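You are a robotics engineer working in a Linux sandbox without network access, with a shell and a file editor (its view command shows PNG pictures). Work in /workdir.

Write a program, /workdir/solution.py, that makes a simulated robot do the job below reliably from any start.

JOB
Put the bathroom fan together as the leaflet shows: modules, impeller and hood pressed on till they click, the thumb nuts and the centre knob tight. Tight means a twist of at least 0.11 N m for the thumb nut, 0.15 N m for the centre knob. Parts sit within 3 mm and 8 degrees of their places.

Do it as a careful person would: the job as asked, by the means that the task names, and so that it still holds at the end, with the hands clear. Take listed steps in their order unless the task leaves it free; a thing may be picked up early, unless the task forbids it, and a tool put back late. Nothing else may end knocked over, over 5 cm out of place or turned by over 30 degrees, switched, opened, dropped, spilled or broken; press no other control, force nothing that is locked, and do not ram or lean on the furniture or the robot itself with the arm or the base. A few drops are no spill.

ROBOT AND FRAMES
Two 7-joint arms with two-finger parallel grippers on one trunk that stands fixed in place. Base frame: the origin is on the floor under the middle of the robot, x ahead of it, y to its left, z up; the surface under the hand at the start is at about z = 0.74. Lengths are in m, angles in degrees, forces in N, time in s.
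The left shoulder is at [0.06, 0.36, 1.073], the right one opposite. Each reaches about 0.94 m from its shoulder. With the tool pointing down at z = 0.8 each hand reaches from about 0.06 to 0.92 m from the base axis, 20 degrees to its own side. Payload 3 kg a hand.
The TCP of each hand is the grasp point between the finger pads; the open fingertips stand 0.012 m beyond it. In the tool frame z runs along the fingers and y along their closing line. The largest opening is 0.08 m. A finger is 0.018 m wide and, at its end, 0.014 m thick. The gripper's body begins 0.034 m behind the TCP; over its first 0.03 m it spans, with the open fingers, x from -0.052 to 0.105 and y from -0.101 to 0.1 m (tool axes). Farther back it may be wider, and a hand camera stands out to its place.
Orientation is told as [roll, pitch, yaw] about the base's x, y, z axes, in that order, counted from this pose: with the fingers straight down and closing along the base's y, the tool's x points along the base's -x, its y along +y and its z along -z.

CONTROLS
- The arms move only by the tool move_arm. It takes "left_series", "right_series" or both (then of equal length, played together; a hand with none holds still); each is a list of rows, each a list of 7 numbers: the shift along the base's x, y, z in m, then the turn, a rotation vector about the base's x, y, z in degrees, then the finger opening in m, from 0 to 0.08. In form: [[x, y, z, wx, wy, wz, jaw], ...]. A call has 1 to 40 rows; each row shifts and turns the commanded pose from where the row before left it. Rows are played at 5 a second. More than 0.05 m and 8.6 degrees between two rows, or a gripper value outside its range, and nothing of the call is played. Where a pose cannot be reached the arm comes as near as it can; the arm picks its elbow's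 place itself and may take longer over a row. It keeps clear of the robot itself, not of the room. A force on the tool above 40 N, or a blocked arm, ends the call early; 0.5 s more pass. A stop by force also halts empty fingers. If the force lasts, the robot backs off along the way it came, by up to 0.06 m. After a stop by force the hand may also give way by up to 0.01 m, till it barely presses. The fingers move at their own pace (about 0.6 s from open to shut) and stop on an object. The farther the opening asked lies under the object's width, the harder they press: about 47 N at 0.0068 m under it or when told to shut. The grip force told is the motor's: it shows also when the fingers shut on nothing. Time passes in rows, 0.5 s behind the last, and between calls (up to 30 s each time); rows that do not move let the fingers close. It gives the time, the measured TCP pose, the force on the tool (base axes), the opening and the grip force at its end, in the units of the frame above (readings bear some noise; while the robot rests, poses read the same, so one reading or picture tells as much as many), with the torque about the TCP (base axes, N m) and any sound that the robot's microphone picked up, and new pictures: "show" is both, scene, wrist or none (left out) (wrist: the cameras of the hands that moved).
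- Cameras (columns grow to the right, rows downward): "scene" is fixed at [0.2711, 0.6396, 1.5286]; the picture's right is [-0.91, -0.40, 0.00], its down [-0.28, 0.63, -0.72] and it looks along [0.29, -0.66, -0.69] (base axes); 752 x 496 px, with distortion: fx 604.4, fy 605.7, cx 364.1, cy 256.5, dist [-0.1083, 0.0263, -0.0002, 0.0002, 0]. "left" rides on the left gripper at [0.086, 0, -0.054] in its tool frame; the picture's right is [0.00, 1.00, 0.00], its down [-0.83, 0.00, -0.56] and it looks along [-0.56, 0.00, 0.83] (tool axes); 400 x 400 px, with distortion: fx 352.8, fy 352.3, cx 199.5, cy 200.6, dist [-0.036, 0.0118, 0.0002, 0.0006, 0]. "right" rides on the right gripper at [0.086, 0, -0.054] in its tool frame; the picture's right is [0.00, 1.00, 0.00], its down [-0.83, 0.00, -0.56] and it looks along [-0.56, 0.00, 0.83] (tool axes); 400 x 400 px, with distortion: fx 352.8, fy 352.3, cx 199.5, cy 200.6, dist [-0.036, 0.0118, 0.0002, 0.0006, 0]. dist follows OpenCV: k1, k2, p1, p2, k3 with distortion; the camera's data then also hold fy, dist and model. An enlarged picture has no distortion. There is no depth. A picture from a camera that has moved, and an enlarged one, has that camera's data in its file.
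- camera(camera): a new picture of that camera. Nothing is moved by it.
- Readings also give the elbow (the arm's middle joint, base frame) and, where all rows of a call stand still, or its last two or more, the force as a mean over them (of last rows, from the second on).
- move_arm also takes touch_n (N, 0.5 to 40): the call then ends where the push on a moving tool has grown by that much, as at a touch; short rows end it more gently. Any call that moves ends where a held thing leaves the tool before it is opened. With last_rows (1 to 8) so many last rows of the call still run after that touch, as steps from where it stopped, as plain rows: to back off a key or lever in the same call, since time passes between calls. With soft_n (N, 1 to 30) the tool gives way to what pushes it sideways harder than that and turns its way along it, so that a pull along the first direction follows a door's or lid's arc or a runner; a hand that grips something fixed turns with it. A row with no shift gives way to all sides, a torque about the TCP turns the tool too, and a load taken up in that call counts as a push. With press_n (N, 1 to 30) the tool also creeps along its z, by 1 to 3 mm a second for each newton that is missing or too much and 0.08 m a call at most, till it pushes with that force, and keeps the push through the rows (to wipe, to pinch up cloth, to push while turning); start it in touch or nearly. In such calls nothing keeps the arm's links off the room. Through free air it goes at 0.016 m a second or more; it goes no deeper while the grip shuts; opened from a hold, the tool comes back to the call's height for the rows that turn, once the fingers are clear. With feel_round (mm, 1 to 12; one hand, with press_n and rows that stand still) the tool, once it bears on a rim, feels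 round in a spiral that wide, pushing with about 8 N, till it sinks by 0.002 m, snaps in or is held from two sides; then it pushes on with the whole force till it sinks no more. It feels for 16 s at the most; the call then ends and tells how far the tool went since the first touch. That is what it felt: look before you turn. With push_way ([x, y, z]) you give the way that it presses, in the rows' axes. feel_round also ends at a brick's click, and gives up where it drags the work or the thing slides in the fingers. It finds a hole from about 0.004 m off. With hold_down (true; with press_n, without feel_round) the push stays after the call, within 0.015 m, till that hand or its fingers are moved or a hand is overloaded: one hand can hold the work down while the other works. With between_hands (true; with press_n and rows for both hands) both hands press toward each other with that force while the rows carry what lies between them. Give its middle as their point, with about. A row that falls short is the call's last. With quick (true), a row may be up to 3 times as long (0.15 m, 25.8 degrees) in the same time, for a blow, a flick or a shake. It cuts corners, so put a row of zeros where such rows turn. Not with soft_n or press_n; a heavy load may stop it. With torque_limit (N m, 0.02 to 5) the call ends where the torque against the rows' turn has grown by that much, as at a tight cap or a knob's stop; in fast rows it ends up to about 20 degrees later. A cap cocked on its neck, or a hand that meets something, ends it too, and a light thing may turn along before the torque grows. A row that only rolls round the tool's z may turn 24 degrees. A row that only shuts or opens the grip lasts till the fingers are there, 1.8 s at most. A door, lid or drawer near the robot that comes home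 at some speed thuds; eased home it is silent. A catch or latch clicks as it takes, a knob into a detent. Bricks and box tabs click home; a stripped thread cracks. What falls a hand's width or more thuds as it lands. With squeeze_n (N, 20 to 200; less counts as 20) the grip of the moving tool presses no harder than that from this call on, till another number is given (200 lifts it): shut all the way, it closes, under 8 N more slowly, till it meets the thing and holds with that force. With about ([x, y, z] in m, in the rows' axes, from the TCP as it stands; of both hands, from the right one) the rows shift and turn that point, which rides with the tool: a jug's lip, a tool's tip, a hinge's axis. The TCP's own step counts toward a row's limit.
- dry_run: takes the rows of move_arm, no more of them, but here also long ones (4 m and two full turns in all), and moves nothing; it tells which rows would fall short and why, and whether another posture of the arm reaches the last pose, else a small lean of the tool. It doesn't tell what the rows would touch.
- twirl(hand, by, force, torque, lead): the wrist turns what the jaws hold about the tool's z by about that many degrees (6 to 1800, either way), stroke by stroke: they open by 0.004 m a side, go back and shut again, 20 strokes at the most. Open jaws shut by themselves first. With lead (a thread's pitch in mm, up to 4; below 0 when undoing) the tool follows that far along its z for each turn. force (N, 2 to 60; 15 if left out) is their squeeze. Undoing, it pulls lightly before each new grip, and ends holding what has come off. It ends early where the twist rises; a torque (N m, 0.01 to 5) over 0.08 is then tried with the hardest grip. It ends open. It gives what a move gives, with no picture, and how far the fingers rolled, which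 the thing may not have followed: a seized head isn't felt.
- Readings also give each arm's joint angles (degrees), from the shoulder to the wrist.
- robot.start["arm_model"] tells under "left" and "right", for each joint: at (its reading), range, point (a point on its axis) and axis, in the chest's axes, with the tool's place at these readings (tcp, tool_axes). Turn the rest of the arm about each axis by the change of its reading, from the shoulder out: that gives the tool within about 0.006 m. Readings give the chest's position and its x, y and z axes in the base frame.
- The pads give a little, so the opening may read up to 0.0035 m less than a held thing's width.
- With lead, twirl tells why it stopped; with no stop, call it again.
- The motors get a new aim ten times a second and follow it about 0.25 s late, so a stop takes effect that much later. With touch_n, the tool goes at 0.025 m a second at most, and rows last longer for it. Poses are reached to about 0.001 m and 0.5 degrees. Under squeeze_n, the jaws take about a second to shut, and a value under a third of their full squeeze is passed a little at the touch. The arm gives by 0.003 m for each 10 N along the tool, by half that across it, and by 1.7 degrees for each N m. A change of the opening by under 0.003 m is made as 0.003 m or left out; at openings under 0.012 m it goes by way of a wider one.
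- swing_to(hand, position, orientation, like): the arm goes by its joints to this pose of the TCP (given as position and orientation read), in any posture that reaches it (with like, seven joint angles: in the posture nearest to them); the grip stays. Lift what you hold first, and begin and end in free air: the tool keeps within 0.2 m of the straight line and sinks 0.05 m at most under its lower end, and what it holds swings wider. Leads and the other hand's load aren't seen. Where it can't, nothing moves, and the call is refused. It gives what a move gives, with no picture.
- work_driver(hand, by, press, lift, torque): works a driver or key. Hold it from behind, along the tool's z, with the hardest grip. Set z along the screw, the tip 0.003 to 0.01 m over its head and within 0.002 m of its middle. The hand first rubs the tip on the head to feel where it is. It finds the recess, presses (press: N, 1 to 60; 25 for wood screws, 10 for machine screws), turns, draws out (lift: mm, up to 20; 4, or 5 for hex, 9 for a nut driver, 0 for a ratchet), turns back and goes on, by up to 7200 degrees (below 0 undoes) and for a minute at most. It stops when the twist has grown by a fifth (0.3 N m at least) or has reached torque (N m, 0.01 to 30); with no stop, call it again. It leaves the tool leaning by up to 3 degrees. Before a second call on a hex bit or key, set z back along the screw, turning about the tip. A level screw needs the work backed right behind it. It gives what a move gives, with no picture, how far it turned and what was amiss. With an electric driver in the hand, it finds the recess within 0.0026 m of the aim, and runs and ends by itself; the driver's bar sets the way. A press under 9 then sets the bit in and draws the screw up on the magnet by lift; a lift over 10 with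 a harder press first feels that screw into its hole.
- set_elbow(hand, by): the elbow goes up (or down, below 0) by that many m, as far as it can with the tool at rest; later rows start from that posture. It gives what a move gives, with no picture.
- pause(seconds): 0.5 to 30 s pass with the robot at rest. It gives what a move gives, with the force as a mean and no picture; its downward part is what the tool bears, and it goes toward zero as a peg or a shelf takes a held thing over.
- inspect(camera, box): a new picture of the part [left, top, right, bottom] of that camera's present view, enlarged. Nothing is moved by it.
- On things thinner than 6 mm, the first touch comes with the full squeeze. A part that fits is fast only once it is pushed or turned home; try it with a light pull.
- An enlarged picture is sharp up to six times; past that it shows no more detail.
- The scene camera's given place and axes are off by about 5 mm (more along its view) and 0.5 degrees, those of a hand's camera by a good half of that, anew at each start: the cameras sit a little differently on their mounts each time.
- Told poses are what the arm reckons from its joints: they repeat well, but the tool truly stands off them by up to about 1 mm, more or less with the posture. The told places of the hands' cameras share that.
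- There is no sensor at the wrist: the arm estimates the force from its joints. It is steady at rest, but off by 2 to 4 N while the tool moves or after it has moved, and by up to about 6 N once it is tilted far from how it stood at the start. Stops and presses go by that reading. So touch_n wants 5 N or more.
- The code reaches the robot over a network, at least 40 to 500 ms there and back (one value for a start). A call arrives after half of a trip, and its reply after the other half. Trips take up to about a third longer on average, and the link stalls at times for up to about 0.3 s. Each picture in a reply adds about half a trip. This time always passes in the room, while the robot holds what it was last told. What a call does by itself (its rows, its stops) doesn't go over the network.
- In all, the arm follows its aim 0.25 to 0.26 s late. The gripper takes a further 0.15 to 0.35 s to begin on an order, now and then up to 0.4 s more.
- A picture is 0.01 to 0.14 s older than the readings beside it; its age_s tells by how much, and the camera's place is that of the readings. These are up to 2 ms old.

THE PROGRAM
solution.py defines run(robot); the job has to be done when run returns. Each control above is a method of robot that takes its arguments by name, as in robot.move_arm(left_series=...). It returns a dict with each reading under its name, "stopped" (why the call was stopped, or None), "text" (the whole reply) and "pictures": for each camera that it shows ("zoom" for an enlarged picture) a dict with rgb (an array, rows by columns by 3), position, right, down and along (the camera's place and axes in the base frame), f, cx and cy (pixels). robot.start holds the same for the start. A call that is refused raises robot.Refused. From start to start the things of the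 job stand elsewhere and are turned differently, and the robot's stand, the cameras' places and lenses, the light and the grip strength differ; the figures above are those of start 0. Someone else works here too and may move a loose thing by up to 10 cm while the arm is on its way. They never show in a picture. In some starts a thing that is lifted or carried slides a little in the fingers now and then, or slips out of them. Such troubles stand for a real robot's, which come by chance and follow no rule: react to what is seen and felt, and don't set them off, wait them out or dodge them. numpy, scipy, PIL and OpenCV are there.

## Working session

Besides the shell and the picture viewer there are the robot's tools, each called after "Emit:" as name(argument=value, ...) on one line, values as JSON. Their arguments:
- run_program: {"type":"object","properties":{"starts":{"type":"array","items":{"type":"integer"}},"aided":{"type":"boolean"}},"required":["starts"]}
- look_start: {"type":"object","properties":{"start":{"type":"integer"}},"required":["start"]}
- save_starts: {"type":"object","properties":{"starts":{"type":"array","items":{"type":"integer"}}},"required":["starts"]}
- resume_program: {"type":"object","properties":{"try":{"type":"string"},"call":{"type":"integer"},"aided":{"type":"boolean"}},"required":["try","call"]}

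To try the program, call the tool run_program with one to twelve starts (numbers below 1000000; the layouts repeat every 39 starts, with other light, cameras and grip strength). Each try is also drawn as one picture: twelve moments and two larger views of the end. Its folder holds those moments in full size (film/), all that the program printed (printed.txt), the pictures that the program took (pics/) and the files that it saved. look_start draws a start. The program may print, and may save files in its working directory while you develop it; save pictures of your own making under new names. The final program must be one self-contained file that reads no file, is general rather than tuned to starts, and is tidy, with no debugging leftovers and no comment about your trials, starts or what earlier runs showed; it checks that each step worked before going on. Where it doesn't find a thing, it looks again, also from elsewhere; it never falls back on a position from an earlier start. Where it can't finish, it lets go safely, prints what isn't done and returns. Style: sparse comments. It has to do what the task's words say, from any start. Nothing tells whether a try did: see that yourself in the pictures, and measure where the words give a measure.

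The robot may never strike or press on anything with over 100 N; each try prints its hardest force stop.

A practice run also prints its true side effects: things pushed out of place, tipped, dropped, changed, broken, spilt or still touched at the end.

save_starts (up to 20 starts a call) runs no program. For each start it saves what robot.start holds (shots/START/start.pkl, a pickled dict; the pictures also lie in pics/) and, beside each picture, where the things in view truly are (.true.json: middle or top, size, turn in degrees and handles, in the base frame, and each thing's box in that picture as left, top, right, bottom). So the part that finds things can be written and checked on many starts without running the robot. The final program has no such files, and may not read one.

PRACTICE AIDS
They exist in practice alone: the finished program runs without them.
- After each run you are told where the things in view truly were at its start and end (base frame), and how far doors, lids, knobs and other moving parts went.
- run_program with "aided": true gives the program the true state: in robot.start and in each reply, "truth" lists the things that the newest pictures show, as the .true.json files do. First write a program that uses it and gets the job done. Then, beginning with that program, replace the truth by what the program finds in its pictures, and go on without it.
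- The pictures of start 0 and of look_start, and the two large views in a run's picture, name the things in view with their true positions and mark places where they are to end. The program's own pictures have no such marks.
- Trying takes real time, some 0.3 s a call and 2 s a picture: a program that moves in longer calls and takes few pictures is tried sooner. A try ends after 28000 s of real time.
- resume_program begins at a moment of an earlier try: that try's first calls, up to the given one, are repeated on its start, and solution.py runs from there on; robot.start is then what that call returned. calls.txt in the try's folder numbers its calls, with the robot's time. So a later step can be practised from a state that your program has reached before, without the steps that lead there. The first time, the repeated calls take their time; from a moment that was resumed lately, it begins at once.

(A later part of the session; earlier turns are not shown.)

```bash
cd /workdir; cat dev/src/60_bench*
```

```text
# ---------------------------------------------------------------- finding, picking and carrying

Plan = namedtuple("Plan", "cost thing arm grasp width opening goal")
# How much wider than a thing the fingers open, and how far aside of and above their best place they may hold it.
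CRAMPS = (12, [0], [0]), (8, [0, -5, 5], [0, 3]), (3.5, [0, -4, 4, -7, 7], [0, 2.5, 5])
VANTAGES = ((660, -60), (520, -320), (520, 320), (430, 150), (660, 60), (430, -150), (690, 450), (690, -450))


class Bench:
    """The two arms and what is known of the things on the table."""

    def __init__(self, robot):
        self.arms = Arm(robot, "left"), Arm(robot, "right")
        self.things = []
        self.inland = None

    def all_of(self, kind):
        return [thing for thing in self.things if thing.kind is kind]

    def others(self, *but):
        return [thing for thing in self.things if thing not in but]

    def arm_for(self, point):
        return min(self.arms, key=lambda arm: apart(arm.shoulder, point))

    def use(self, arm):
        if self.arm is not arm:
            self.park()
        self.arm = arm

    def park(self):
        self.travel(tool(640, 520 * self.arm.sign, 250))
        if self.arm.wound_up:
            self.arm.unwind()

    def travel(self, goal):
        """Goes over whatever is in the way. A load is carried no higher than it has to be."""
        arm = self.arm
        path = np.array([arm.aim, *arm.between(arm.aim, goal, 14)])
        needed = 150 + Relief(self.others(arm.load)).lift(arm, np.array([arm.drawn_in(level(p, 150)) for p in path]))
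        steps = np.arange(len(path))
        away = np.abs(steps - steps[:, None])
        heights = (needed - (12 if arm.load else 3) * excess(away, 3)).max(1)
        ends = np.maximum(path[0, 2, 3] - 12 * steps, path[-1, 2, 3] - 12 * steps[::-1]) if arm.load else path[:, 2, 3]
        path = [arm.drawn_in(level(pose, z)) for pose, z in zip(path, np.maximum(heights, ends))]
        rise = arm.between(arm.aim, path[0], 30)
        arm.go(*rise, rise[-1], *path[2:-1:2], path[-1], path[-1], *arm.between(path[-1], goal, 25))

    def rise(self, by=60):
        self.arm.go(self.arm.drawn_in(shift(z=by) @ self.arm.aim), pace=30)

    # -------- looking

    def look(self, point=None, radius=None, *but):
        arm = self.arm
        picture = arm.picture(point, radius)
        blockers = [(thing.kind.shape, thing.pose) for thing in self.others(*but)]
        return View(picture, arm.mount, [*blockers, (Shape(*fingers(arm.gap)), arm.pose)])

    def look_at(self, thing, margin):
        return self.look(thing.middle, thing.kind.shape.radius + margin, thing)

    def viewpoints(self, point, distance, tilts):
        """Free hand poses that have a point in the middle of the picture, the handiest first."""
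        poses = [tool(0, 0, 0, yaw, tilt) for yaw in range(0, 360, 15) for tilt in tilts]
        poses = np.array([shift(*(point - place(pose @ CAMERA, Z * distance))) @ pose for pose in poses])
        cost = Relief(self.others(self.arm.load)).costs(self.arm, shift(z=-20) @ poses, 80)
        cost[self.arm.stretch(poses) > STRETCH - 10] = np.inf
        return poses[np.argsort(cost)[:np.isfinite(cost).sum()]]

    def overlook(self, point, distance):
        poses = self.viewpoints(point, distance, (-15, 0, 15))
        if not len(poses):
            raise Trouble("there is no place to look from")
        self.travel(poses[0])

    def walk_round(self, poses, count, swing):
        """Goes to some of the viewpoints in turn, spread over a range of directions."""
        yaws = self.arm.yaw(poses) - self.arm.yaw(poses[0])
        for wanted in np.linspace(max(yaws.min(), -swing), min(yaws.max(), swing), count):
            yield self.travel(poses[np.argmin(np.abs(yaws - wanted) + np.arange(len(poses)) / 2)])

    def see(self, thing, reach=8, least=0.45):
        """Measures a resting thing anew. Tells whether it is still there."""
        angles = range(-6, 7, 3) if thing.kind.period or lean(thing.pose) > 10 else [0]
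        poses = [spun(thing.pose, a, thing.middle) for a in angles]
        found = settle(self.look_at(thing, reach + 4), thing.kind, poses, reach)
        if found.support < least or found.seen < 12:
            return False
        thing.pose = found.pose
        return True

    def identify(self, kind, spot, reach=22):
        """The thing of a kind that rests on the table about a spot, if there is one."""
        view = self.look(spot + kind.shape.middle * Z, kind.shape.radius + reach)
        # Landmarks are sought before the calibration, when they may seem to stand higher or lower than they do.
        fits, doubt = [], 8 if kind in LANDMARKS else 0.05
        for rest in kind.rests:
            period = 360 if lying(rest) else kind.period
            for sector in np.array_split(np.arange(0, period or 1, 7.5), 1 + period // 90):
                fits.append(settle(view, kind, [flat(*spot, a) @ rest for a in sector], reach, doubt=doubt))
        best = max(fits, key=lambda found: found.support * found.seen / (found.seen + 10))
        thing = Thing(kind, best.pose)
        free = read(chart(solids(self.things)), thing.middle[None])[0] < thing.middle[2] - 2.5
        return thing if free and best.support > (0.62 if kind.bulky else 0.5) and best.seen > kind.least_seen else None

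    def missing(self, kinds):
        return [kind for kind in kinds if len(self.all_of(kind)) < kind.count]

    def scan(self, kinds):
        """Looks for things that rest on the table."""
        view = self.look()
        for kind in self.missing(kinds):
            if kind is LEAFLET:
                self.find_leaflet(view)
                continue
            for spot in candidates(view, kind):
                if self.missing([kind]) and (thing := self.identify(kind, spot)):
                    self.things.append(thing)
                    view.blockers.append((kind.shape, thing.pose))

    def leads(self, kind, relief):
        """Spots in the present view, on the table or on anything, where a thing may have fallen."""
        view, ground, spots = self.look(), GRID + read(relief.ground, GRID)[..., None] * Z, []
        for spot in candidates(view, kind) + candidates(view, kind, ground) + oddities(view, kind, ground):
            if all(norm(spot - other) > 8 for other in spots):
                spots.append(spot)
        return [spot + kind.shape.middle * Z for spot in spots]

    def rummage(self, kind):
        """Looks for a thing that may lie anyhow, and examines the likeliest finds from three sides."""
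        radius, relief = kind.shape.radius + 22, Relief(self.things)
        guesses = [tumble([self.look(spot, radius)], kind, spot, relief) for spot in self.leads(kind, relief)]
        guesses = [Thing(kind, guess.pose) for guess in sorted(guesses, key=merit, reverse=True) if merit(guess) > 0]
        for _ in range(3):
            if not guesses:
                return
            spot = guesses[0].middle
            guesses = [guess for guess in guesses if norm(guess.middle - spot) > 10]
            if thing := self.examine(kind, spot, relief):
                return self.things.append(thing)

    def examine(self, kind, spot, relief):
        distance = 185 + 1.4 * kind.shape.radius
        if len(self.viewpoints(spot, distance, (0,))) < 5:
            self.use(self.arm_for(spot))
        poses = self.viewpoints(spot, distance, (-24, -12, 0, 12))
        sights = spot + ((poses @ CAMERA)[:, None, :3, 3] - spot) * np.linspace(0.05, 0.7, 60)[:, None]
        if not len(poses) or not (clear := relief.clearance(sights, 0) > 2).any():
            return None
        views = [self.look(spot, kind.shape.radius + 22) for _ in self.walk_round(poses[clear], 3, 70)]
        found = tumble(views, kind, spot, relief)
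        thing = Thing(kind, plainest(kind, found.pose))
        return thing if merit(found) > 0.24 and relief.headroom(kind, thing.middle[None])[0] > 2.5 else None

    def find_leaflet(self, view):
        for plate in self.all_of(PLATE):
            if abs(self.arm.at[1]) < 100:
                behind = [flat(*plate.middle[:2] + (290, 0), 0, a) for a in range(-24, 25, 6)]
                rough = settle(view, LEAFLET, behind, 170).pose
                found = settle(view, LEAFLET, [rough @ shift(y=y) for y in range(-200, 201, 10)], 12, 3, 8)
                if found.support > 0.6:
                    self.things.append(Thing(LEAFLET, found.pose))

    def gather(self, kinds, fallen=False):
        """Looks from one place after another till all things of some kinds are found."""
        for yaw, height in ((0, 430), (-45, 380), (45, 380)):
            for x, y in sorted(VANTAGES, key=lambda at: at[1] * self.arm.sign < 0):
                if self.missing(kinds):
                    self.use(self.arm_for(np.array([x, y, 0])))
                    self.travel(self.arm.drawn_in(tool(x, y, height, yaw, -14)))
                    if self.arm.wound_up:
                        self.arm.unwind()
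                    if fallen:
                        self.rummage(kinds[0])
                    if self.missing(kinds):
                        self.scan(kinds)
        if self.missing(kinds):
            raise Lost("cannot find the " + ", ".join(kind.name for kind in self.missing(kinds)))

    def seek(self, thing):
        """Finds a thing that is no longer where it was."""
        self.things.remove(thing)
        for distance in (300, 400):
            if self.missing([thing.kind]):
                self.overlook(thing.middle * (1, 1, 0), distance + thing.kind.shape.radius)
                self.rummage(thing.kind)
        self.gather([thing.kind], True)

    def calibrate(self, plate):
        arm = self.arm
        views = [self.look_at(plate, 0) for _ in self.walk_round(self.viewpoints(plate.middle, 270, (0, 12)), 4, 90)]
        mount, pose, miss = calibrate(views, PLATE, plate.pose, arm.mount)
        if miss > 0.9:
            raise Trouble(f"the {arm.side} camera's views do not agree")
        arm.mount, plate.pose = mount, pose

    def survey(self):
        self.things = []
        for arm in self.arms:
            self.use(arm)
        self.gather(LANDMARKS)
        for arm in sorted(self.arms, key=lambda arm: arm is not self.arm):
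            self.use(arm)
            self.calibrate(self.all_of(PLATE)[0])
        # Before the calibration, one ring of the hood's grille may have been taken for another.
        self.things = self.others(*self.all_of(HOOD))
        with suppress(Lost):
            self.gather(KINDS)
        self.inland = distances(chart([np.vstack([thing.corners for thing in self.things])]) == 0)

    # -------- planning

    def plan(self, thing, goals, extra=0.0, most_tilt=60, cramp=0, holds=grasps):
        """The handiest way to take a thing to one of some poses, or None. The more cramp, the poorer the grip."""
        slack, asides, ups = CRAMPS[cramp]
        relief, best = Relief(self.others(thing)), None
        own = Relief([thing])
        for arm, (poses, width) in itertools.product(self.arms, holds(thing)):
            poses = poses[own.clearance(place_all(poses, np.vstack([BODY, *fingers(width + 12)])), 0) > 0.5]
            if not len(poses):
                continue
            shifts = list(itertools.product(asides, ups))
            picks = np.repeat([abs(x) + z for x, z in shifts], len(poses)) + 3.0 * (arm is not self.arm)
            poses = np.vstack([shift(z=z) @ poses @ shift(x) for x, z in shifts])
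            picks += relief.costs(arm, poses, width + slack)
            for k in np.argsort(picks):
                if picks[k] >= (best.cost if best else np.inf):
                    break
                ends = goals @ inv(thing.pose) @ poses[k]
                if lean(ends[0] @ DOWN) > most_tilt:
                    continue
                cost = picks[k] + relief.costs(arm, ends, width + 8) + extra
                cost += np.abs(arm.yaw(ends) - arm.yaw(poses[k])) / 90
                if cost.min() < (best.cost if best else np.inf):
                    best = Plan(cost.min(), thing, arm, poses[k], width, width + slack, goals[cost.argmin()])
        return best

    def open_places(self, thing, rest, towards, avoid=()):
        """Poses on free parts of the table, where the arm that works at a point reaches well, and their costs."""
        spots = block(range(300, 900, 10), range(-600, 600, 10), [0])
        radius = apart(thing.corners, thing.middle).max()
        room = read(distances(chart([*solids(self.others(thing)), *avoid]) > 0), spots) - radius
        cost = excess(70, room) + apart(spots, thing.middle) / 20
        cost += excess(apart(spots, self.arm_for(towards).shoulder), 680) / 2
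        cost[(room < 12) | (read(self.inland, spots) < min(radius, 25))] = np.inf
        goals, costs = [], []
        while len(goals) < 8 * 24 and np.isfinite(cost.min()):
            spot = spots[cost.argmin()]
            goals += [flat(*spot, a) @ rest for a in range(0, 360, 15)]
            costs += [cost.min()] * 24
            cost[apart(spots, spot) < 70] = np.inf
        if not goals:
            raise Trouble(f"there is no room to put the {thing.kind.name} down")
        return np.array(goals), np.array(costs)

    # -------- handling

    def take_hold(self, plan):
        """Grips a thing. Gives False if it turns out to lie otherwise than was planned for."""
        thing, kind, planned = plan.thing, plan.thing.kind, plan.thing.pose
        self.use(plan.arm)
        arm = self.arm
        arm.jaw = plan.opening
        self.travel(shift(z=55) @ plan.grasp)
        if arm.wound_up:
            self.park()
            self.travel(shift(z=55) @ plan.grasp)
        if not self.see(thing):
            self.seek(thing)
            return False
        grasp = thing.pose @ inv(planned) @ plan.grasp
        if apart(grasp[:3, 3], plan.grasp[:3, 3]) > 5:
            return False
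        arm.go(shift(z=55) @ grasp, grasp, touch_n=12)
        arm.grip(0, squeeze_n=kind.squeeze)
        arm.width = plan.width if thing.stands else np.clip(arm.gap + 1, min(kind.widths), plan.width)
        if not arm.holding:
            arm.shunned.append((grasp, 40))
            raise Trouble(f"the fingers did not close on the {kind.name}")
        across = arm.level_frame[:3, 1]
        thing.pose = shift(*across * (across @ (arm.at - thing.middle))) @ thing.pose
        arm.load, arm.hold = thing, inv(arm.pose) @ thing.pose
        return True

    def see_load(self):
        """Measures how the load lies in the fingers. Tells whether it was made out."""
        arm, thing, kind = self.arm, self.arm.load, self.arm.load.kind
        if not arm.holding:
            raise Trouble(f"the {kind.name} has slipped out")
        view = self.look_at(thing, 10)
        axes = arm.level_frame[:3, :3]
        if kind.soft:
            own = thing.pose[:3, :3].T @ axes
            oval = own @ np.diag((1.04, arm.gap / arm.width, 1)) @ own.T
            kind = replace(kind, edges=np.hstack([kind.edges[:, :2] @ oval, kind.edges[:, 2:]]))
        spread, tries = (2, 0.7, 2, 0.2, 1.5, 2 if kind.period else 0), []
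        angles = range(-15, 16, 3) if kind.period and kind.round_grip else [0]
        for sunk, angle in itertools.product((0, 3, 6), angles):
            start = shift(z=-sunk) @ spun(thing.pose, angle, thing.middle)
            found = fit([view], kind, start, spread, 3.0, arm.level_frame)
            tries.append((found.support + 0.1 * (sunk == 0) - 0.003 * abs(angle), found))
        found = max(tries, key=lambda pair: pair[0])[1]
        if found.support < 0.45:
            return False
        change, trust = found.pose @ inv(thing.pose), min(1, 2.5 * (found.support - 0.4))
        if found.support > 0.8 and lean(change) > 4:
            thing.pose = found.pose
        else:
            thing.pose = spun(thing.pose, trust * heading(change[:3, 0]), thing.middle)
            # The picture shows well only what lies across the line of sight. What slides, slides down.
            seen = visible(view, kind, found.pose)[0][:, 0].mean(0)
            slid = (place(found.pose, seen) - place(thing.pose, seen)) @ axes
            across = np.cross((place(thing.pose, seen) - view.pose[:3, 3]) @ axes, Y)
            across /= norm(across)
            off = slid @ across
            doubt = np.array((0.5, 0, 8) if off < -1.2 else (4, 0, 0.5) if off > 1.5 else (0.4, 0, 0.16))
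            step = off * doubt * across / (doubt @ across ** 2 + 0.16 / trust) + 0.8 * trust * slid[1] * Y
            thing.pose = shift(*axes @ step) @ thing.pose
        arm.hold = inv(arm.pose) @ thing.pose
        return True

    def let_go(self):
        arm = self.arm
        arm.play([arm.pose])
        arm.load = None
        arm.grip(arm.width + 8)
        self.rise()

    def put_down(self, goal):
        arm, thing = self.arm, self.arm.load
        self.travel(shift(z=16) @ goal @ inv(arm.hold))
        self.see_load()
        hand = goal @ inv(arm.hold)
        if lean(inv(hand) @ arm.pose) > 8:
            hand = level(arm.pose, arm.at[2] - thing.corners[:, 2].min())
        arm.feel(shift(z=-3) @ hand, 5)
        self.let_go()
        thing.pose = goal

    def plan_ferry(self, thing, towards, avoid):
        """A way to take a thing to a better place, upright or as near to that as one grip allows."""
        rests, plan = [np.eye(4)], None
        if lean(thing.pose) > 135:
            rests = [raised(thing, 90), raised(thing, 72)]
        elif lying(thing.pose) and thing.kind.widths[-1] < thing.kind.widths[0]:
            # A squat part falls flat by itself from over half way.
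            rests += [raised(thing, 75), raised(thing, 60)]
        for cramp, rest in itertools.product((0, 1), rests):
            plan = plan or self.plan(thing, *self.open_places(thing, rest, towards, avoid), cramp=cramp)
        if plan:
            return plan
        # It is moved as it lies, to where it can be taken better.
        goals, costs = self.open_places(thing, raised(thing, 0), towards, avoid)
        holds = [(inv(thing.pose) @ pose, width) for poses, width in grasps(thing) for pose in poses]
        relief = Relief(self.others(thing))
        after = [relief.costs(arm, goals @ hold, width + 30) for hold, width in holds for arm in self.arms
                 if lean(thing.pose) > 45 and place(hold, BODY)[:, 2].min() > 4]
        costs += np.min([np.full(len(goals), 500), *after], 0)
        for cramp, way in itertools.product((1, 2), (grasps, clutches)):
            plan = plan or self.plan(thing, goals, costs, cramp=cramp, holds=way)
        return plan

    def ferry(self, thing, towards, avoid=()):
        plan = self.plan_ferry(thing, towards, avoid)
        if not plan:
            raise Trouble(f"the {thing.kind.name} cannot be reached")
        if self.take_hold(plan):
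            self.put_down(plan.goal)
            if abs(wrap(lean(thing.pose), 90)) > 2 or not self.see(thing, 8, 0.7):
                self.seek(thing)
```

```bash
cd /workdir; cat dev/src/70_job*
```

```text
# ---------------------------------------------------------------- the job

@dataclass(eq=False)
class Seat:
    """Where a part goes on the back plate. The heights are those of its underside."""
    kind: Kind
    at: tuple
    entry: float            # where it may first touch
    home: float
    play: float = 3.0       # how far above home it rests once it has gone in
    clicks: bool = False
    twist: float = 0.0      # N m that it has to bear once it is tight
    base: Kind = PLATE      # what it is lined up with
    part: Thing = None
    done: bool = False


SEARCH = np.vstack([0 * X, 0 * X, 1.3 * spoke([0, 180, 60, 240, 120, 300]), 2.3 * spoke([30, 210, 150, 330])])


def leaflet_order():
    middle = (0, 0)
    return [*(Seat(BUSH, stud[:2], 37, 10) for stud in STUDS),
            Seat(MOTOR, middle, 27, 9),
            *(Seat(NUT, stud[:2], 37, 23, 7.5, twist=0.11) for stud in STUDS),
            Seat(HUMIDITY, SOCKETS[HUMIDITY.name], 14, 5, 7.5, True),
            Seat(TIMER, SOCKETS[TIMER.name], 14, 5, 7.5, True),
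            Seat(CAPACITOR, SOCKETS[CAPACITOR.name], 16, 4),
            Seat(IMPELLER, middle, 67, 48, 6, True, base=MOTOR),
            Seat(HOOD, middle, 20, 4, 6, True),
            Seat(MAT, middle, 126, 82, base=HOOD),
            Seat(DISC, middle, 126, 100, 6, base=HOOD),
            Seat(KNOB, middle, 126, 116.5, 7.5, twist=0.15, base=HOOD)]


class Job(Bench):
    def __init__(self, robot):
        super().__init__(robot)
        self.seats = leaflet_order()

    @property
    def plate(self):
        return self.all_of(PLATE)[0]

    def goal(self, seat):
        base = self.all_of(seat.base)[0].pose
        return flat(*base[:2, 3], 0, heading(base[:3, 0])) @ shift(*seat.at, seat.home)

    # -------- the back plate

    @property
    def fan(self):
        """The back plate and whatever is on it."""
        inside = inv(self.plate.pose)
        return [thing for thing in self.others(self.arm.load) if np.abs(place(inside, thing.middle)[:2]).max() < 85]

    def move_fan(self, change):
        for thing in self.fan:
            thing.pose = change @ thing.pose

    def locate(self, least=0.75):
        """Measures where the fan stands, by its hood once that is on. Tells whether the hand could stay for it."""
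        outside = next((hood for hood in self.all_of(HOOD) if hood.mounted), self.plate)
        before = outside.pose
        stayed = self.see(outside, 6, least)
        if not stayed:
            self.overlook(outside.middle, 370)
        if not stayed and not self.see(outside, 12, 0.7):
            whole = replace(outside.kind, shape=Shape(*(place(inv(before), solid) for solid in solids(self.fan))))
            poses = [spun(before, a, outside.middle) for a in range(-42, 43, 3)]
            found = settle(self.look(outside.middle, 240, *self.fan), whole, poses, 115, 36)
            if found.support < 0.5:
                raise Lost("cannot find the fan")
            outside.pose = found.pose
        change, outside.pose = level(outside.pose, before[2, 3]) @ inv(before), before
        self.move_fan(change)
        return stayed

    def approach(self, pose):
        """Goes to pose(), which depends on where the fan stands, and measures the fan from there if it can."""
        for least in (0.75, 0.45):
            self.travel(pose())
            if self.locate(least):
                return
        self.travel(pose())

    def work_spot(self):
        """The best shift of the plate for reaching it and turning the nuts, and what lies in its way."""
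        pose, steps = self.plate.pose, block(range(-300, 301, 10), range(-250, 251, 10), [0])
        loose = self.others(*self.fan)
        studs, middles = place(pose, STUDS) + steps[:, None], pose[:3, 3] + steps
        sockets = place(pose, [(*at, 0) for at in SOCKETS.values()]) + steps[:, None]
        left, right = (arm.shoulder for arm in self.arms)
        lack = np.max([np.minimum(apart(studs, left), apart(studs, right)).max(1) - 770,
                       apart(sockets, left).max(1) - 810, apart(middles, right) - 780,
                       114 - read(distances(chart(solids(loose)) > 65), studs).min(1)], 0)
        if lack[len(steps) // 2] <= 0:
            return 0 * X, []
        cost = norm(steps, axis=1) / 10 + 2 * excess(lack, -15) + 100 * excess(lack, -4)
        cost += 2 * excess(62, read(self.inland, middles))
        track, crossed = steps[:, None, None] * np.linspace(0, 1, 12)[:, None, None] @ pose[:3, :3], []
        for thing in loose:
            x, y = ((thing.outline - pose[:2, 3]) @ pose[:2, :2]).T
            gaps = np.maximum(np.abs(x - track[..., 0]), np.abs(y - track[..., 1])).min(-1) - 91
            crossed.append(gaps.min(1) < np.minimum(10, gaps[:, 0] - 1))
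            cost += crossed[-1] * (1e6 if thing.kind in LANDMARKS else 35)
        best = cost.argmin()
        return steps[best], [thing for thing, hit in zip(loose, crossed) if hit[best]]

    def plan_slide(self, step):
        """The handiest pinch on the plate's rim for sliding it."""
        pose, fan = self.plate.pose, Relief(self.things)
        rest = Relief(self.others(*self.fan))
        sides = [pose @ turn(z=a) for a in range(0, 360, 90)]
        poses = np.vstack([tilted(place(side, (83.2, along, 8)), heading(side[:3, 1]) + np.r_[0, 180], (-20, 0, 20))
                           for side in sides for along in range(-60, 61, 15)])
        plans = []
        for arm in self.arms:
            cost = fan.costs(arm, poses, 16)
            cost += np.max([rest.costs(arm, shift(*step * part) @ poses, 3) for part in np.linspace(0, 1, 8)], 0)
            plans.append(Plan(cost.min(), self.plate, arm, poses[cost.argmin()], 8, 16, shift(*step)))
        return min(plans, key=lambda plan: plan.cost)

    def slide(self, step):
        plan, planned = self.plan_slide(step), self.plate.pose
        if np.isinf(plan.cost):
            raise Trouble("the back plate cannot be slid")
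        self.use(plan.arm)
        arm = self.arm
        arm.jaw, arm.width = plan.opening, plan.width
        self.travel(shift(z=70) @ plan.grasp)
        if self.locate():
            grasp = self.plate.pose @ inv(planned) @ plan.grasp
            arm.go(shift(z=70) @ grasp, grasp, touch_n=12)
            arm.grip(0, squeeze_n=200)
            start = arm.pose
            arm.play(arm.between(arm.aim, plan.goal @ arm.aim, 12))
            self.move_fan(shift(*(arm.at - start[:3, 3])[:2]))
            self.let_go()
            self.locate()

    def make_room(self):
        for _ in range(12):
            step, in_the_way = self.work_spot()
            if in_the_way:
                corners = self.plate.corners
                self.ferry(in_the_way[0], self.plate.middle + step, [np.vstack([corners, corners + step])])
            elif step.any():
                self.slide(step)
            else:
                return

    # -------- putting parts on

    def press(self, force, rest):
        """Pushes down in steps, giving way sideways, till it pushes with a force or something clicks."""
        arm = self.arm
        for _ in range(10):
            push = arm.force - rest
            if push[2] > force - 2 or arm.clicked:
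                return
            down = 0.3 * min(10, force - push[2])
            step = push * (0.12, 0.12, 0) - down * (Z + 0.25 * spoke(heading(arm.at - arm.shoulder)))
            if not arm.play([shift(*step) @ arm.aim]):
                return

    def fetch(self, seat):
        """Picks up a part for a seat. Gives the turn in which it is to go on."""
        for _ in range(8):
            self.gather([seat.kind], True)
            goal, loose = self.goal(seat), [thing for thing in self.all_of(seat.kind) if not thing.mounted]
            loose.sort(key=lambda thing: (thing.stands, apart(thing.middle, goal[:3, 3])))
            plans = [self.plan(thing, turns(goal, seat.kind), most_tilt=26) for thing in loose if loose[0].stands]
            if not any(plans):
                self.ferry(loose[0], goal[:3, 3])
                continue
            plan = min(filter(None, plans), key=lambda plan: plan.cost)
            if seat.kind.bulky:
                self.use(plan.arm)
                self.overlook(goal[:3, 3], 260)
                if not self.locate():
                    continue
            if self.take_hold(plan):
                return inv(goal) @ plan.goal
        raise Trouble(f"cannot get hold of the {seat.kind.name}")

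    def insert(self, seat, spin):
        arm, thing, gripped = self.arm, self.arm.load, self.arm.hold

        def hand(z):
            return shift(z=z - seat.home) @ self.goal(seat) @ spin @ inv(arm.hold) @ shift(*offset)

        for misses, offset in enumerate(SEARCH):
            if seat.kind.bulky:
                self.travel(hand(seat.entry + 20))
            else:
                self.approach(lambda: hand(seat.entry + 20))
            if not self.see_load() and misses:
                raise Trouble(f"the {thing.kind.name} has slipped")
            arm.go(hand(seat.entry + 18))
            rest, arm.clicked = arm.force, False
            arm.feel(hand(seat.home - 4))
            if arm.clicked or thing.pose[2, 3] < seat.home + seat.play:
                break
        else:
            raise Trouble(f"the {thing.kind.name} does not go on")
        if not seat.clicks and (arm.pose @ gripped)[2, 3] > seat.entry - 1.5:
            raise Trouble(f"the {thing.kind.name} has slid too far in the fingers")
        self.press(46 if seat.clicks else 10, rest)
        if seat.clicks and not arm.clicked:
            raise Trouble(f"the {thing.kind.name} has not clicked")
        if not seat.clicks and (not arm.holding or thing.pose[2, 3] < seat.home - 7):
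            raise Trouble(f"the {thing.kind.name} has missed its seat")
        arm.load, seat.part, thing.mounted = None, thing, True
        thing.pose = level(self.goal(seat) @ spin, max(thing.pose[2, 3], seat.home))
        self.let_go()

    def sits(self, seat, above):
        """Measures a part on its seat. Tells whether it is there, and no more than so far above home."""
        self.locate()
        thing = seat.part
        found = fit([self.look_at(thing, 6)], thing.kind, thing.pose, (0.7, 0.7, 2, 0.3, 0.3, 1), 3.0)
        error = found.pose[:3, 3] - self.goal(seat)[:3, 3]
        if found.support < 0.3 or norm(error[:2]) > 3 or error[2] > above:
            return False
        thing.pose = found.pose
        return True

    def start_over(self, seat):
        thing, seat.part = seat.part, None
        thing.mounted = False
        self.seek(thing)
        raise Trouble(f"the {thing.kind.name} did not sit as it should")

    def install(self, seat):
        if not all(other.done for other in self.seats if other.kind is NUT):
            self.make_room()
        if not seat.part:
            self.insert(seat, self.fetch(seat))
        # A part that has clicked or is on its thread is never pulled off again.
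        if not self.sits(seat, seat.play) and not (seat.clicks or seat.twist):
            self.start_over(seat)
        if seat.twist:
            self.screw(seat)
        seat.done = True

    # -------- screwing

    def straddle(self, seat):
        """Brings the open fingers round a nut or knob on its thread."""
        arm, thing = self.arm, seat.part
        arm.width = thing.kind.widths[0]
        arm.jaw = arm.width + 9

        def hand(above):
            at = (*self.goal(seat)[:2, 3], thing.pose[2, 3] + thing.kind.grip + above)
            return tool(*at, arm.middle_yaw(shift(*at)))

        self.approach(lambda: hand(40))
        arm.go(hand(30), hand(1.5), touch_n=12)

    def tighten(self, seat):
        """Turns on while pressing down, which keeps the fan from turning along. Gives the twist borne."""
        arm, idle, twists = self.arm, [], []
        for _ in range(3):
            arm.roll(-4, 4)
            idle.append(arm.twist)
        rest, arm.clicked = arm.force, False
        arm.grip(0, squeeze_n=200)
        if not arm.holding:
            raise Trouble(f"the fingers did not close on the {seat.kind.name}")
        self.press(16, rest)
        # The pads may slide over the ribs before they bite.
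        while len(twists) < 8 and sum(twists[-2:]) / 2 < seat.twist + 0.17:
            arm.roll(-5, 5)
            twists.append(arm.twist - np.mean(idle))
        arm.play([arm.pose])
        self.let_go()
        return np.convolve(twists, (0.5, 0.5)).max()

    def screw(self, seat):
        thing, tight = seat.part, 0
        self.use(self.arm_for(thing.middle))
        for _ in range(10):
            self.straddle(seat)
            rolled, seated = self.arm.twirl(800, 0.06)
            if self.arm.gap < self.arm.width - 2:
                self.start_over(seat)
            thing.pose = level(thing.pose, max(seat.home, thing.pose[2, 3] - PITCH * rolled / 360))
            if seated:
                self.straddle(seat)
                if self.tighten(seat) > seat.twist + 0.04:
                    tight += 1
                    if self.sits(seat, 2.5) or tight == 3:
                        return
        raise Trouble(f"the {thing.kind.name} does not get tight")

    # -------- when something has gone wrong

    def leads(self, kind, relief):
        """A part may also have fallen onto its own seat."""
        seat = next(seat for seat in self.seats if not seat.done)
        own = [place(self.goal(seat), (kind.shape.middle + 8) * Z)] if seat.kind is kind else []
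        return own + super().leads(kind, relief)

    def release(self):
        """Frees the hand. What it holds is put on the table."""
        arm, thing = self.arm, self.arm.load
        if thing and arm.holding:
            self.rise(40)
            goals, costs = self.open_places(thing, np.eye(4), self.plate.middle)
            costs += Relief(self.others(thing)).costs(arm, goals @ inv(arm.hold), arm.width + 8)
            self.put_down(goals[costs.argmin()])
            return
        arm.load = None
        arm.grip(min(80, max(arm.jaw, arm.gap + 8)))
        with suppress(Trouble):
            self.rise()

    def recover(self):
        thing = self.arm.load
        self.release()
        if self.arm.wound_up:
            self.park()
        if thing:
            self.seek(thing)
        elif any(apart(self.arm.at, plate.middle) < 150 for plate in self.all_of(PLATE)):
            with suppress(Lost):
                self.locate()

    def persist(self, step):
        """Tries a step till it works, with the hand freed in between."""
        patience = 8
        while True:
            if patience % 4 == 0:
                for arm in self.arms:
                    arm.shunned.clear()
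            try:
                if patience < 8:
                    self.recover()
                return step()
            except (Trouble, self.arm.robot.Refused) as trouble:
                print(trouble)
                patience -= 4 if isinstance(trouble, Lost) else 1
                if patience <= 0:
                    raise Trouble("giving up") from trouble

    def assemble(self):
        self.persist(self.survey)
        for seat in self.seats:
            self.persist(lambda: self.install(seat))

    def withdraw(self):
        """Lets go safely, whatever the state, and takes the hand away."""
        with suppress(Trouble):
            if not self.seats[-1].done:
                self.release()
        with suppress(Trouble):
            if self.arm.load:
                self.arm.feel(level(self.arm.aim, 12))
                self.let_go()
            self.park()


def run(robot):
    job = Job(robot)
    try:
        job.assemble()
    except Trouble as trouble:
        print(trouble)
    finally:
        job.withdraw()
    left = [seat.kind.name for seat in job.seats if not seat.done]
    print("not done: " + ", ".join(left) if left else "the fan is together")
```

```bash
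cd /workdir; cat dev/src/40_arm* dev/src/50_plan*
```

```text
# ---------------------------------------------------------------- one arm

CAMERA = np.array([[0, -0.828, -0.5607, 86], [1, 0, 0, 0], [0, -0.5607, 0.828, -54], [0, 0, 0, 1]])
STRETCH = 712.0     # the farthest that the wrist gets from the shoulder
SWING = 150.0       # how far the hand turns either way from the middle of its range
FINGER = lattice((-9.5, 9.5), (-1, 16), (-10, 12), 4.5), lattice((-12, 12), (3, 27), (-35, -10), 8)
BODY = np.vstack([lattice((-22, 22), (-104, 104), (-50, -35), 10), lattice((-32, 32), (-104, 104), (-105, -50), 12),
                  lattice((-54, -30), (-45, 45), (-82, -46), 10), lattice((-45, 45), (-45, 45), (-200, -105), 18),
                  place(CAMERA, lattice((-24, 24), (-13, 13), (-26, 0), 9))])


def fingers(gap):
    return [(solid + Y * gap / 2) * (1, side, 1) for solid in FINGER for side in (1, -1)]


class Arm:
    def __init__(self, robot, side):
        self.robot, self.side = robot, side
        self.sign = 1 if side == "left" else -1
        self.shoulder = np.array([60.0, 360 * self.sign, 333])
        self.lens = robot.start["pictures"].get(side) or robot.camera(camera=side)["pictures"][side]
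        self.mount = np.eye(4)
        self.clicked = False
        self.shunned = []
        self.load, self.hold, self.width = None, None, 0.0
        self.take(robot.start)
        self.aim, self.jaw = self.pose, 80.0
        self.camera = inv(self.pose) @ camera_pose(self.lens)

    def take(self, reply):
        self.pose = shift(*(np.array(reply[self.side + "_position"]) * 1000 - TABLE))
        self.pose[:3, :3] = Rotation.from_euler("xyz", reply[self.side + "_orientation"], degrees=True).as_matrix()
        self.pose = self.pose @ DOWN
        self.gap = reply[self.side + "_finger_gap"] * 1000
        self.force = np.array(reply[self.side + "_wrist_force"])
        self.twist = reply[self.side + "_wrist_torque"][2]
        self.joints = np.array(reply[self.side + "_joint angles"])
        self.stop = reply["stopped"] or ("out of reach" if "out of reach" in reply["text"] else None)
        self.clicked |= bool(re.search("heard:.*(snap|click)", reply["text"]))
        self.carry()

    def carry(self):
        if self.load:
            self.load.pose = self.pose @ self.hold

    @property
    def at(self):
        return self.pose[:3, 3]

    @property
    def holding(self):
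        return -6 < self.gap - self.width < 2

    @property
    def wound_up(self):
        return abs(self.joints[2]) > 80 or abs(self.joints[4]) > 140

    @property
    def level_frame(self):
        """A level frame at the TCP with y along the fingers' closing line."""
        return flat(*self.at, heading(self.pose[:3, 1]) - 90)

    def middle_yaw(self, poses):
        return heading(poses[..., :3, 3] - self.shoulder) - 45 * self.sign

    def yaw(self, poses):
        """The turn about the vertical, counted so that the wrist never passes through its stop."""
        upright, middle = poses @ DOWN, self.middle_yaw(poses)
        angle = np.arctan2(upright[..., 1, 0] - upright[..., 0, 1], upright[..., 0, 0] + upright[..., 1, 1])
        return middle + wrap(np.degrees(angle) - middle)

    def wrist(self, poses):
        axis = poses[..., :3, 2]
        flange = poses[..., :3, 3] - 207 * axis
        out = flange - self.shoulder
        out -= np.sum(out * axis, -1, keepdims=True) * axis
        return flange - 88 * out / norm(out, axis=-1, keepdims=True)

    def stretch(self, poses):
        return norm(self.wrist(poses) - self.shoulder, axis=-1)

    def dislike(self, poses):
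        """An extra cost for poses like those that have failed."""
        cost = np.zeros(len(poses))
        for bad, price in self.shunned:
            near = norm((poses - bad)[:, :3, 3] / (25, 25, 90), axis=1) < 1
            unlike = norm((poses - bad)[near, :3, :3], axis=(1, 2))
            cost[near] += np.where(unlike < 0.6, price, 25 * excess(1.6, unlike))
        return cost

    def drawn_in(self, pose):
        """The pose, or one nearer to the shoulder if it is out of reach."""
        return shift(*spoke(heading(self.shoulder - pose[:3, 3])) * 1.15 * excess(self.stretch(pose), STRETCH)) @ pose

    def between(self, a, b, pace=45.0):
        """Poses from a to b, a row apart."""
        a, b = (np.r_[p[:3, 3], self.yaw(p), rotvec(turn(z=-self.yaw(p)) @ p @ DOWN)] for p in (a, b))
        n = int(np.ceil(max(1, norm((b - a)[:3]) / pace, norm((b - a)[3:]) / 8)))
        return [flat(*v[:4]) @ turn(*v[4:]) @ DOWN for v in np.linspace(a, b, n + 1)[1:]]

    def play(self, poses, **options):
        """Moves through poses. Tells whether the last one was reached without a stop."""
        rows = [np.r_[(b - a)[:3, 3] / 1000, rotvec(b @ inv(a)), self.jaw / 1000].round(7).tolist()
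                for a, b in zip([self.aim, *poses], poses)]
        for first in range(0, len(rows), 40):
            self.take(self.robot.move_arm(**{self.side + "_series": rows[first:first + 40]}, **options))
            if self.stop:
                self.aim = self.pose
                return False
        self.aim = poses[-1]
        return True

    def go(self, *goals, pace=45.0, **options):
        """Moves through free air."""
        path = sum((self.between(a, b, pace) for a, b in zip([self.aim, *goals], goals)), [self.aim])
        if not self.play(path[1:], **options):
            trouble = Trouble(f"the {self.side} hand was stopped: {self.stop}")
            if "left the tool" not in self.stop:
                self.shunned.append((goals[-1], np.inf if self.stop == "out of reach" else 40))
            if self.stop == "out of reach":
                near = np.argmin([norm((pose - self.pose) * (100, 100, 100, 1)) for pose in path])
                self.play(self.between(self.pose, path[near]) + path[near::-1])
            raise trouble
        # The readings scatter about the commanded pose, so half the difference is taken for drift.
        self.aim = self.aim @ nudge(np.r_[(inv(self.aim) @ self.pose)[:3, 3], rotvec(inv(self.aim) @ self.pose)] / 2)

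    def feel(self, goal, force=7.0):
        """Moves until it touches something. Tells whether it did."""
        return not self.play(self.between(self.aim, goal, 2.2), touch_n=force)

    def roll(self, angle, pace, **options):
        """Turns the upright hand about its own axis."""
        steps = np.linspace(0, angle, int(abs(angle) / pace + 0.999) + 1)[1:]
        return not len(steps) or self.play([self.aim @ turn(z=-step) for step in steps], **options)

    def grip(self, opening, **options):
        self.jaw = opening
        self.play([self.aim], **options)

    def unwind(self):
        """Brings the shoulder back to its usual posture, with the hand ending where it is."""
        like = [-self.sign * heading(self.at - self.shoulder), 15, 0, 110, 0, 55, self.joints[6]]
        orientation = Rotation.from_matrix((self.pose @ DOWN)[:3, :3]).as_euler("xyz", degrees=True)
        with suppress(self.robot.Refused):
            self.take(self.robot.swing_to(hand=self.side, position=((self.at + TABLE) / 1000).tolist(),
                                          orientation=orientation.tolist(), like=np.round(like, 1).tolist()))
            self.aim = self.pose

    def twirl(self, angle, torque):
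        """Screws down what is between the fingers, and backs off. Gives the angle and whether the torque was met."""
        reply = self.robot.twirl(hand=self.side, by=angle, torque=torque, lead=PITCH)
        self.take(reply)
        self.aim, self.jaw = self.pose, self.gap
        rolled = re.search(r"fingers rolled: (-?[\d.]+)", reply["text"])
        reached = "twist" in (self.stop or "")
        self.play([shift(z=25) @ self.aim])
        self.roll(-self.sign * (self.joints[6] + 45), 20)
        return float(rolled[1]) if rolled else 0.0, reached

    def picture(self, point=None, radius=None):
        """The whole picture, or an enlargement about a point."""
        size = np.array(self.lens["rgb"].shape[1::-1])
        box = np.r_[0, 0, size]
        if point is not None:
            local = place(inv(self.pose @ self.camera @ self.mount), point)
            local[2] = max(local[2], 1.0)
            half = np.clip(self.lens["f"] * radius / local[2], 34, size.min() / 2)
            middle = local[:2] / local[2] * self.lens["f"] + (self.lens["cx"], self.lens["cy"])
            middle = np.clip(middle, half, size - half)
            box = np.r_[middle - half, middle + half]
        picture = self.robot.inspect(camera=self.side, box=box.round().astype(int).tolist())["pictures"]["zoom"]
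        self.pose = camera_pose(picture) @ inv(self.camera)
        self.carry()
        return picture

# ---------------------------------------------------------------- where the hands can go

@dataclass(eq=False)
class Thing:
    kind: Kind
    pose: np.ndarray
    mounted: bool = False

    @property
    def middle(self):
        return place(self.pose, self.kind.shape.middle * Z)

    @property
    def corners(self):
        return place(self.pose, self.kind.shape.corners)

    @property
    def stands(self):
        return lean(self.pose) < 2 and self.pose[2, 3] < 2

    @property
    def outline(self):
        ring = cv2.convexHull(self.corners[:, :2].astype(np.float32))[:, 0]
        sides = zip(ring, np.roll(ring, 1, 0))
        return np.vstack([np.linspace(a, b, int(norm(b - a) / 12) + 1, endpoint=False) for a, b in sides])


CELL, CORNER, CELLS = 2.0, np.array([100, -900]), np.array([600, 900])


def cells(points):
    return np.stack([(points[..., k] - CORNER[k]) / CELL for k in (0, 1)], -1).astype(np.float32)


def read(values, points):
    """What a map of the table holds at some points."""
    rows = cells(points).reshape(len(points), -1, 2)
    return cv2.remap(values, rows, None, cv2.INTER_NEAREST).reshape(points.shape[:-1])


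def solids(things):
    return [place(thing.pose, solid) for thing in things for solid in thing.kind.shape.solids]


def chart(bodies):
    """A map of the table with the height of the highest solid at each place."""
    heights = np.zeros(CELLS[::-1], np.float32)
    for solid in bodies:
        ring = cv2.convexHull(np.clip(cells(solid).round(), 0, CELLS - 1).astype(np.int32))
        x, y, width, depth = cv2.boundingRect(ring)
        rows, columns = np.nonzero(cv2.fillConvexPoly(np.zeros((depth, width), np.uint8), ring - (x, y), 1))
        spots, tops = np.c_[columns + x, rows + y] * CELL + CORNER, np.full(len(rows), solid[:, 2].max())
        for face in np.unique(ConvexHull(solid).equations.round(3), axis=0):
            if 0.2 < face[2] < 1:
                tops = np.minimum(tops, -(spots @ face[:2] + face[3]) / face[2])
        heights[rows + y, columns + x] = np.maximum(heights[rows + y, columns + x], tops)
    return heights


def distances(marked):
    return cv2.distanceTransform((~marked).astype(np.uint8), cv2.DIST_L2, 5) * CELL


class Relief:
    """The heights of some things, also widened by margins."""

    def __init__(self, things):
        disc = cv2.getStructuringElement(cv2.MORPH_ELLIPSE, (7, 7))
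        self.wide = {0: chart(solids(things))}
        for narrow, margin in ((0, 6), (6, 12), (12, 60)):
            self.wide[margin] = cv2.dilate(self.wide[narrow], disc, iterations=(margin - narrow) // 6)
        self.ground = cv2.morphologyEx(self.wide[0], cv2.MORPH_OPEN, np.ones((5, 5)))

    def headroom(self, kind, middles):
        """How high a thing's middle is over what it may rest on. Studs pass through it; bulky things are hollow."""
        return middles[:, 2] - (0 if kind.bulky else read(self.ground, middles))

    def clearance(self, points, margin):
        return (points[..., 2] - read(self.wide[margin], points)).min(-1)

    def under_forearm(self, arm, poses):
        wrist = arm.wrist(poses)
        return self.clearance(wrist[:, None] + (arm.shoulder - wrist)[:, None] * [[0], [0.1], [0.2]], 60) - 55

    def costs(self, arm, poses, opening):
        """How awkward some hand poses are; infinite for those that are out of reach or in something."""
        stretch, swing = arm.stretch(poses), np.abs(arm.yaw(poses) - arm.middle_yaw(poses))
        across = -arm.sign * poses[:, 1, 3]
        cost = (lean(poses @ DOWN) / 7) ** 2 + excess(stretch, 670) / 2 + swing / 60 + excess(across, 60) / 10
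        cramp = 300 - apart(arm.wrist(poses), arm.shoulder)
        cost += excess(cramp, 0) / 2 + arm.dislike(poses)
        cost[(stretch > STRETCH) | (swing > SWING) | (across > 240) | (cramp > 70)] = np.inf
        for points, margin, room, price in ((np.vstack(fingers(opening)), 0, 0.5, np.inf), (BODY, 6, 4, np.inf),
                                            (np.vstack(fingers(opening + 12)), 6, 0.5, 12), (BODY, 12, 9, 12)):
            left = np.flatnonzero(np.isfinite(cost))
            if len(left):
                cost[left[self.clearance(place_all(poses[left], points), margin) < room]] += price
        return np.where(self.under_forearm(arm, poses) < 0, np.inf, cost)

    def lift(self, arm, poses):
        """By how much each of some poses has to rise for the hand and its load to pass over everything."""
        points = [BODY, *fingers(max(arm.jaw, arm.gap))]
        if arm.load:
            corners = arm.load.kind.shape.corners
            points.append(place(arm.hold, lattice(*zip(corners.min(0), corners.max(0)), 14)))
        return 14 - np.minimum(self.clearance(place_all(poses, np.vstack(points)), 12), self.under_forearm(arm, poses))


def tilted(point, yaws, tilts=(-52, -46, -40, -33, -26, *range(-20, 21, 5), 26, 33)):
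    """Hand poses whose fingertips reach down to a point."""
    return np.array([tool(*point[:2], point[2] + spoke(abs(tilt)) @ (12, 9, 0), yaw, tilt)
                     for yaw in yaws for tilt in tilts])


def grasps(thing):
    """Groups of hand poses that hold a thing, each with the width between the fingers."""
    kind, pose = thing.kind, thing.pose
    if lean(pose) < 6 and kind.round_grip:
        return [(tilted(place(pose, Z * (kind.grip - 12)), range(0, 360, 10)), kind.widths[0])]
    if kind.bulky:
        downhill = heading(-pose[2, :3])
        return [(pose @ tilted(Z * (kind.grip - 12), (downhill, downhill + 180)), kind.widths[0])]
    groups = []
    for k, width in enumerate(kind.widths):
        point = place(pose, Z * (kind.grip - 12))
        if lean(pose) > 45:
            point = place(pose, Z * kind.widths[2] * (0.5 if k == 2 else 0.87)) - 6.5 * Z
        point[2] = max(point[2], thing.corners[:, 2].min() + 1.5)
        across = np.cross(pose[:3, 2], Z) if k == 0 and kind.round_grip else pose[:3, k]
        if abs(across[2]) < 0.3:
            groups.append((tilted(point, heading(across) + np.array([90, -90])), width))
    return groups


def clutches(thing):
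    """Groups of hand poses that get a small thing out of an awkward place, though it may turn in them."""
    groups = []
    for yaw in range(0, 180, 15):
        across = spoke(yaw + 90)
        spans = (thing.corners - thing.middle) @ across
        point = thing.middle + across * (spans.max() + spans.min()) / 2 - 3.5 * Z
        if np.ptp(spans) < 60:
            groups.append((tilted(point, (yaw, yaw + 180), range(-30, 31, 15)), np.ptp(spans)))
    return groups


def plainest(kind, pose):
    """The plainest pose for a thing that was measured to lie so."""
    middle, axis = place(pose, kind.shape.middle * Z), pose[:3, 2]
    if not kind.period:
        axis = -axis if kind.tumbles == 90 and axis @ (Z - 0.3 * X) < 0 else axis
        tipped = flat(*middle, heading(axis) + 90) @ turn(x=np.degrees(np.arccos(axis[2].clip(-1, 1))))
        pose = tipped @ shift(*-kind.shape.middle * Z)
    if np.abs(place(pose, kind.shape.corners) - kind.shape.corners)[:, 2].max() < 2 + kind.shape.radius / 40:
        return flat(*middle[:2], 0, heading(pose[:3, 0]))
    return pose


def raised(thing, angle):
    """A thing's pose on the table at the origin, turned towards upright by some angle."""
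    axis = np.cross(thing.pose[:3, 2], Z) if 10 < lean(thing.pose) < 170 else thing.pose[:3, 0]
    tipped = Thing(thing.kind, turn(*angle * axis / norm(axis)) @ thing.pose)
    return shift(*-tipped.middle[:2], -tipped.corners[:, 2].min()) @ tipped.pose


def turns(pose, kind):
    """A pose in each of the turns that make no difference."""
    return np.array([spun(pose, a, pose[:3, 3]) for a in range(0, 360, kind.period or 15)])
```

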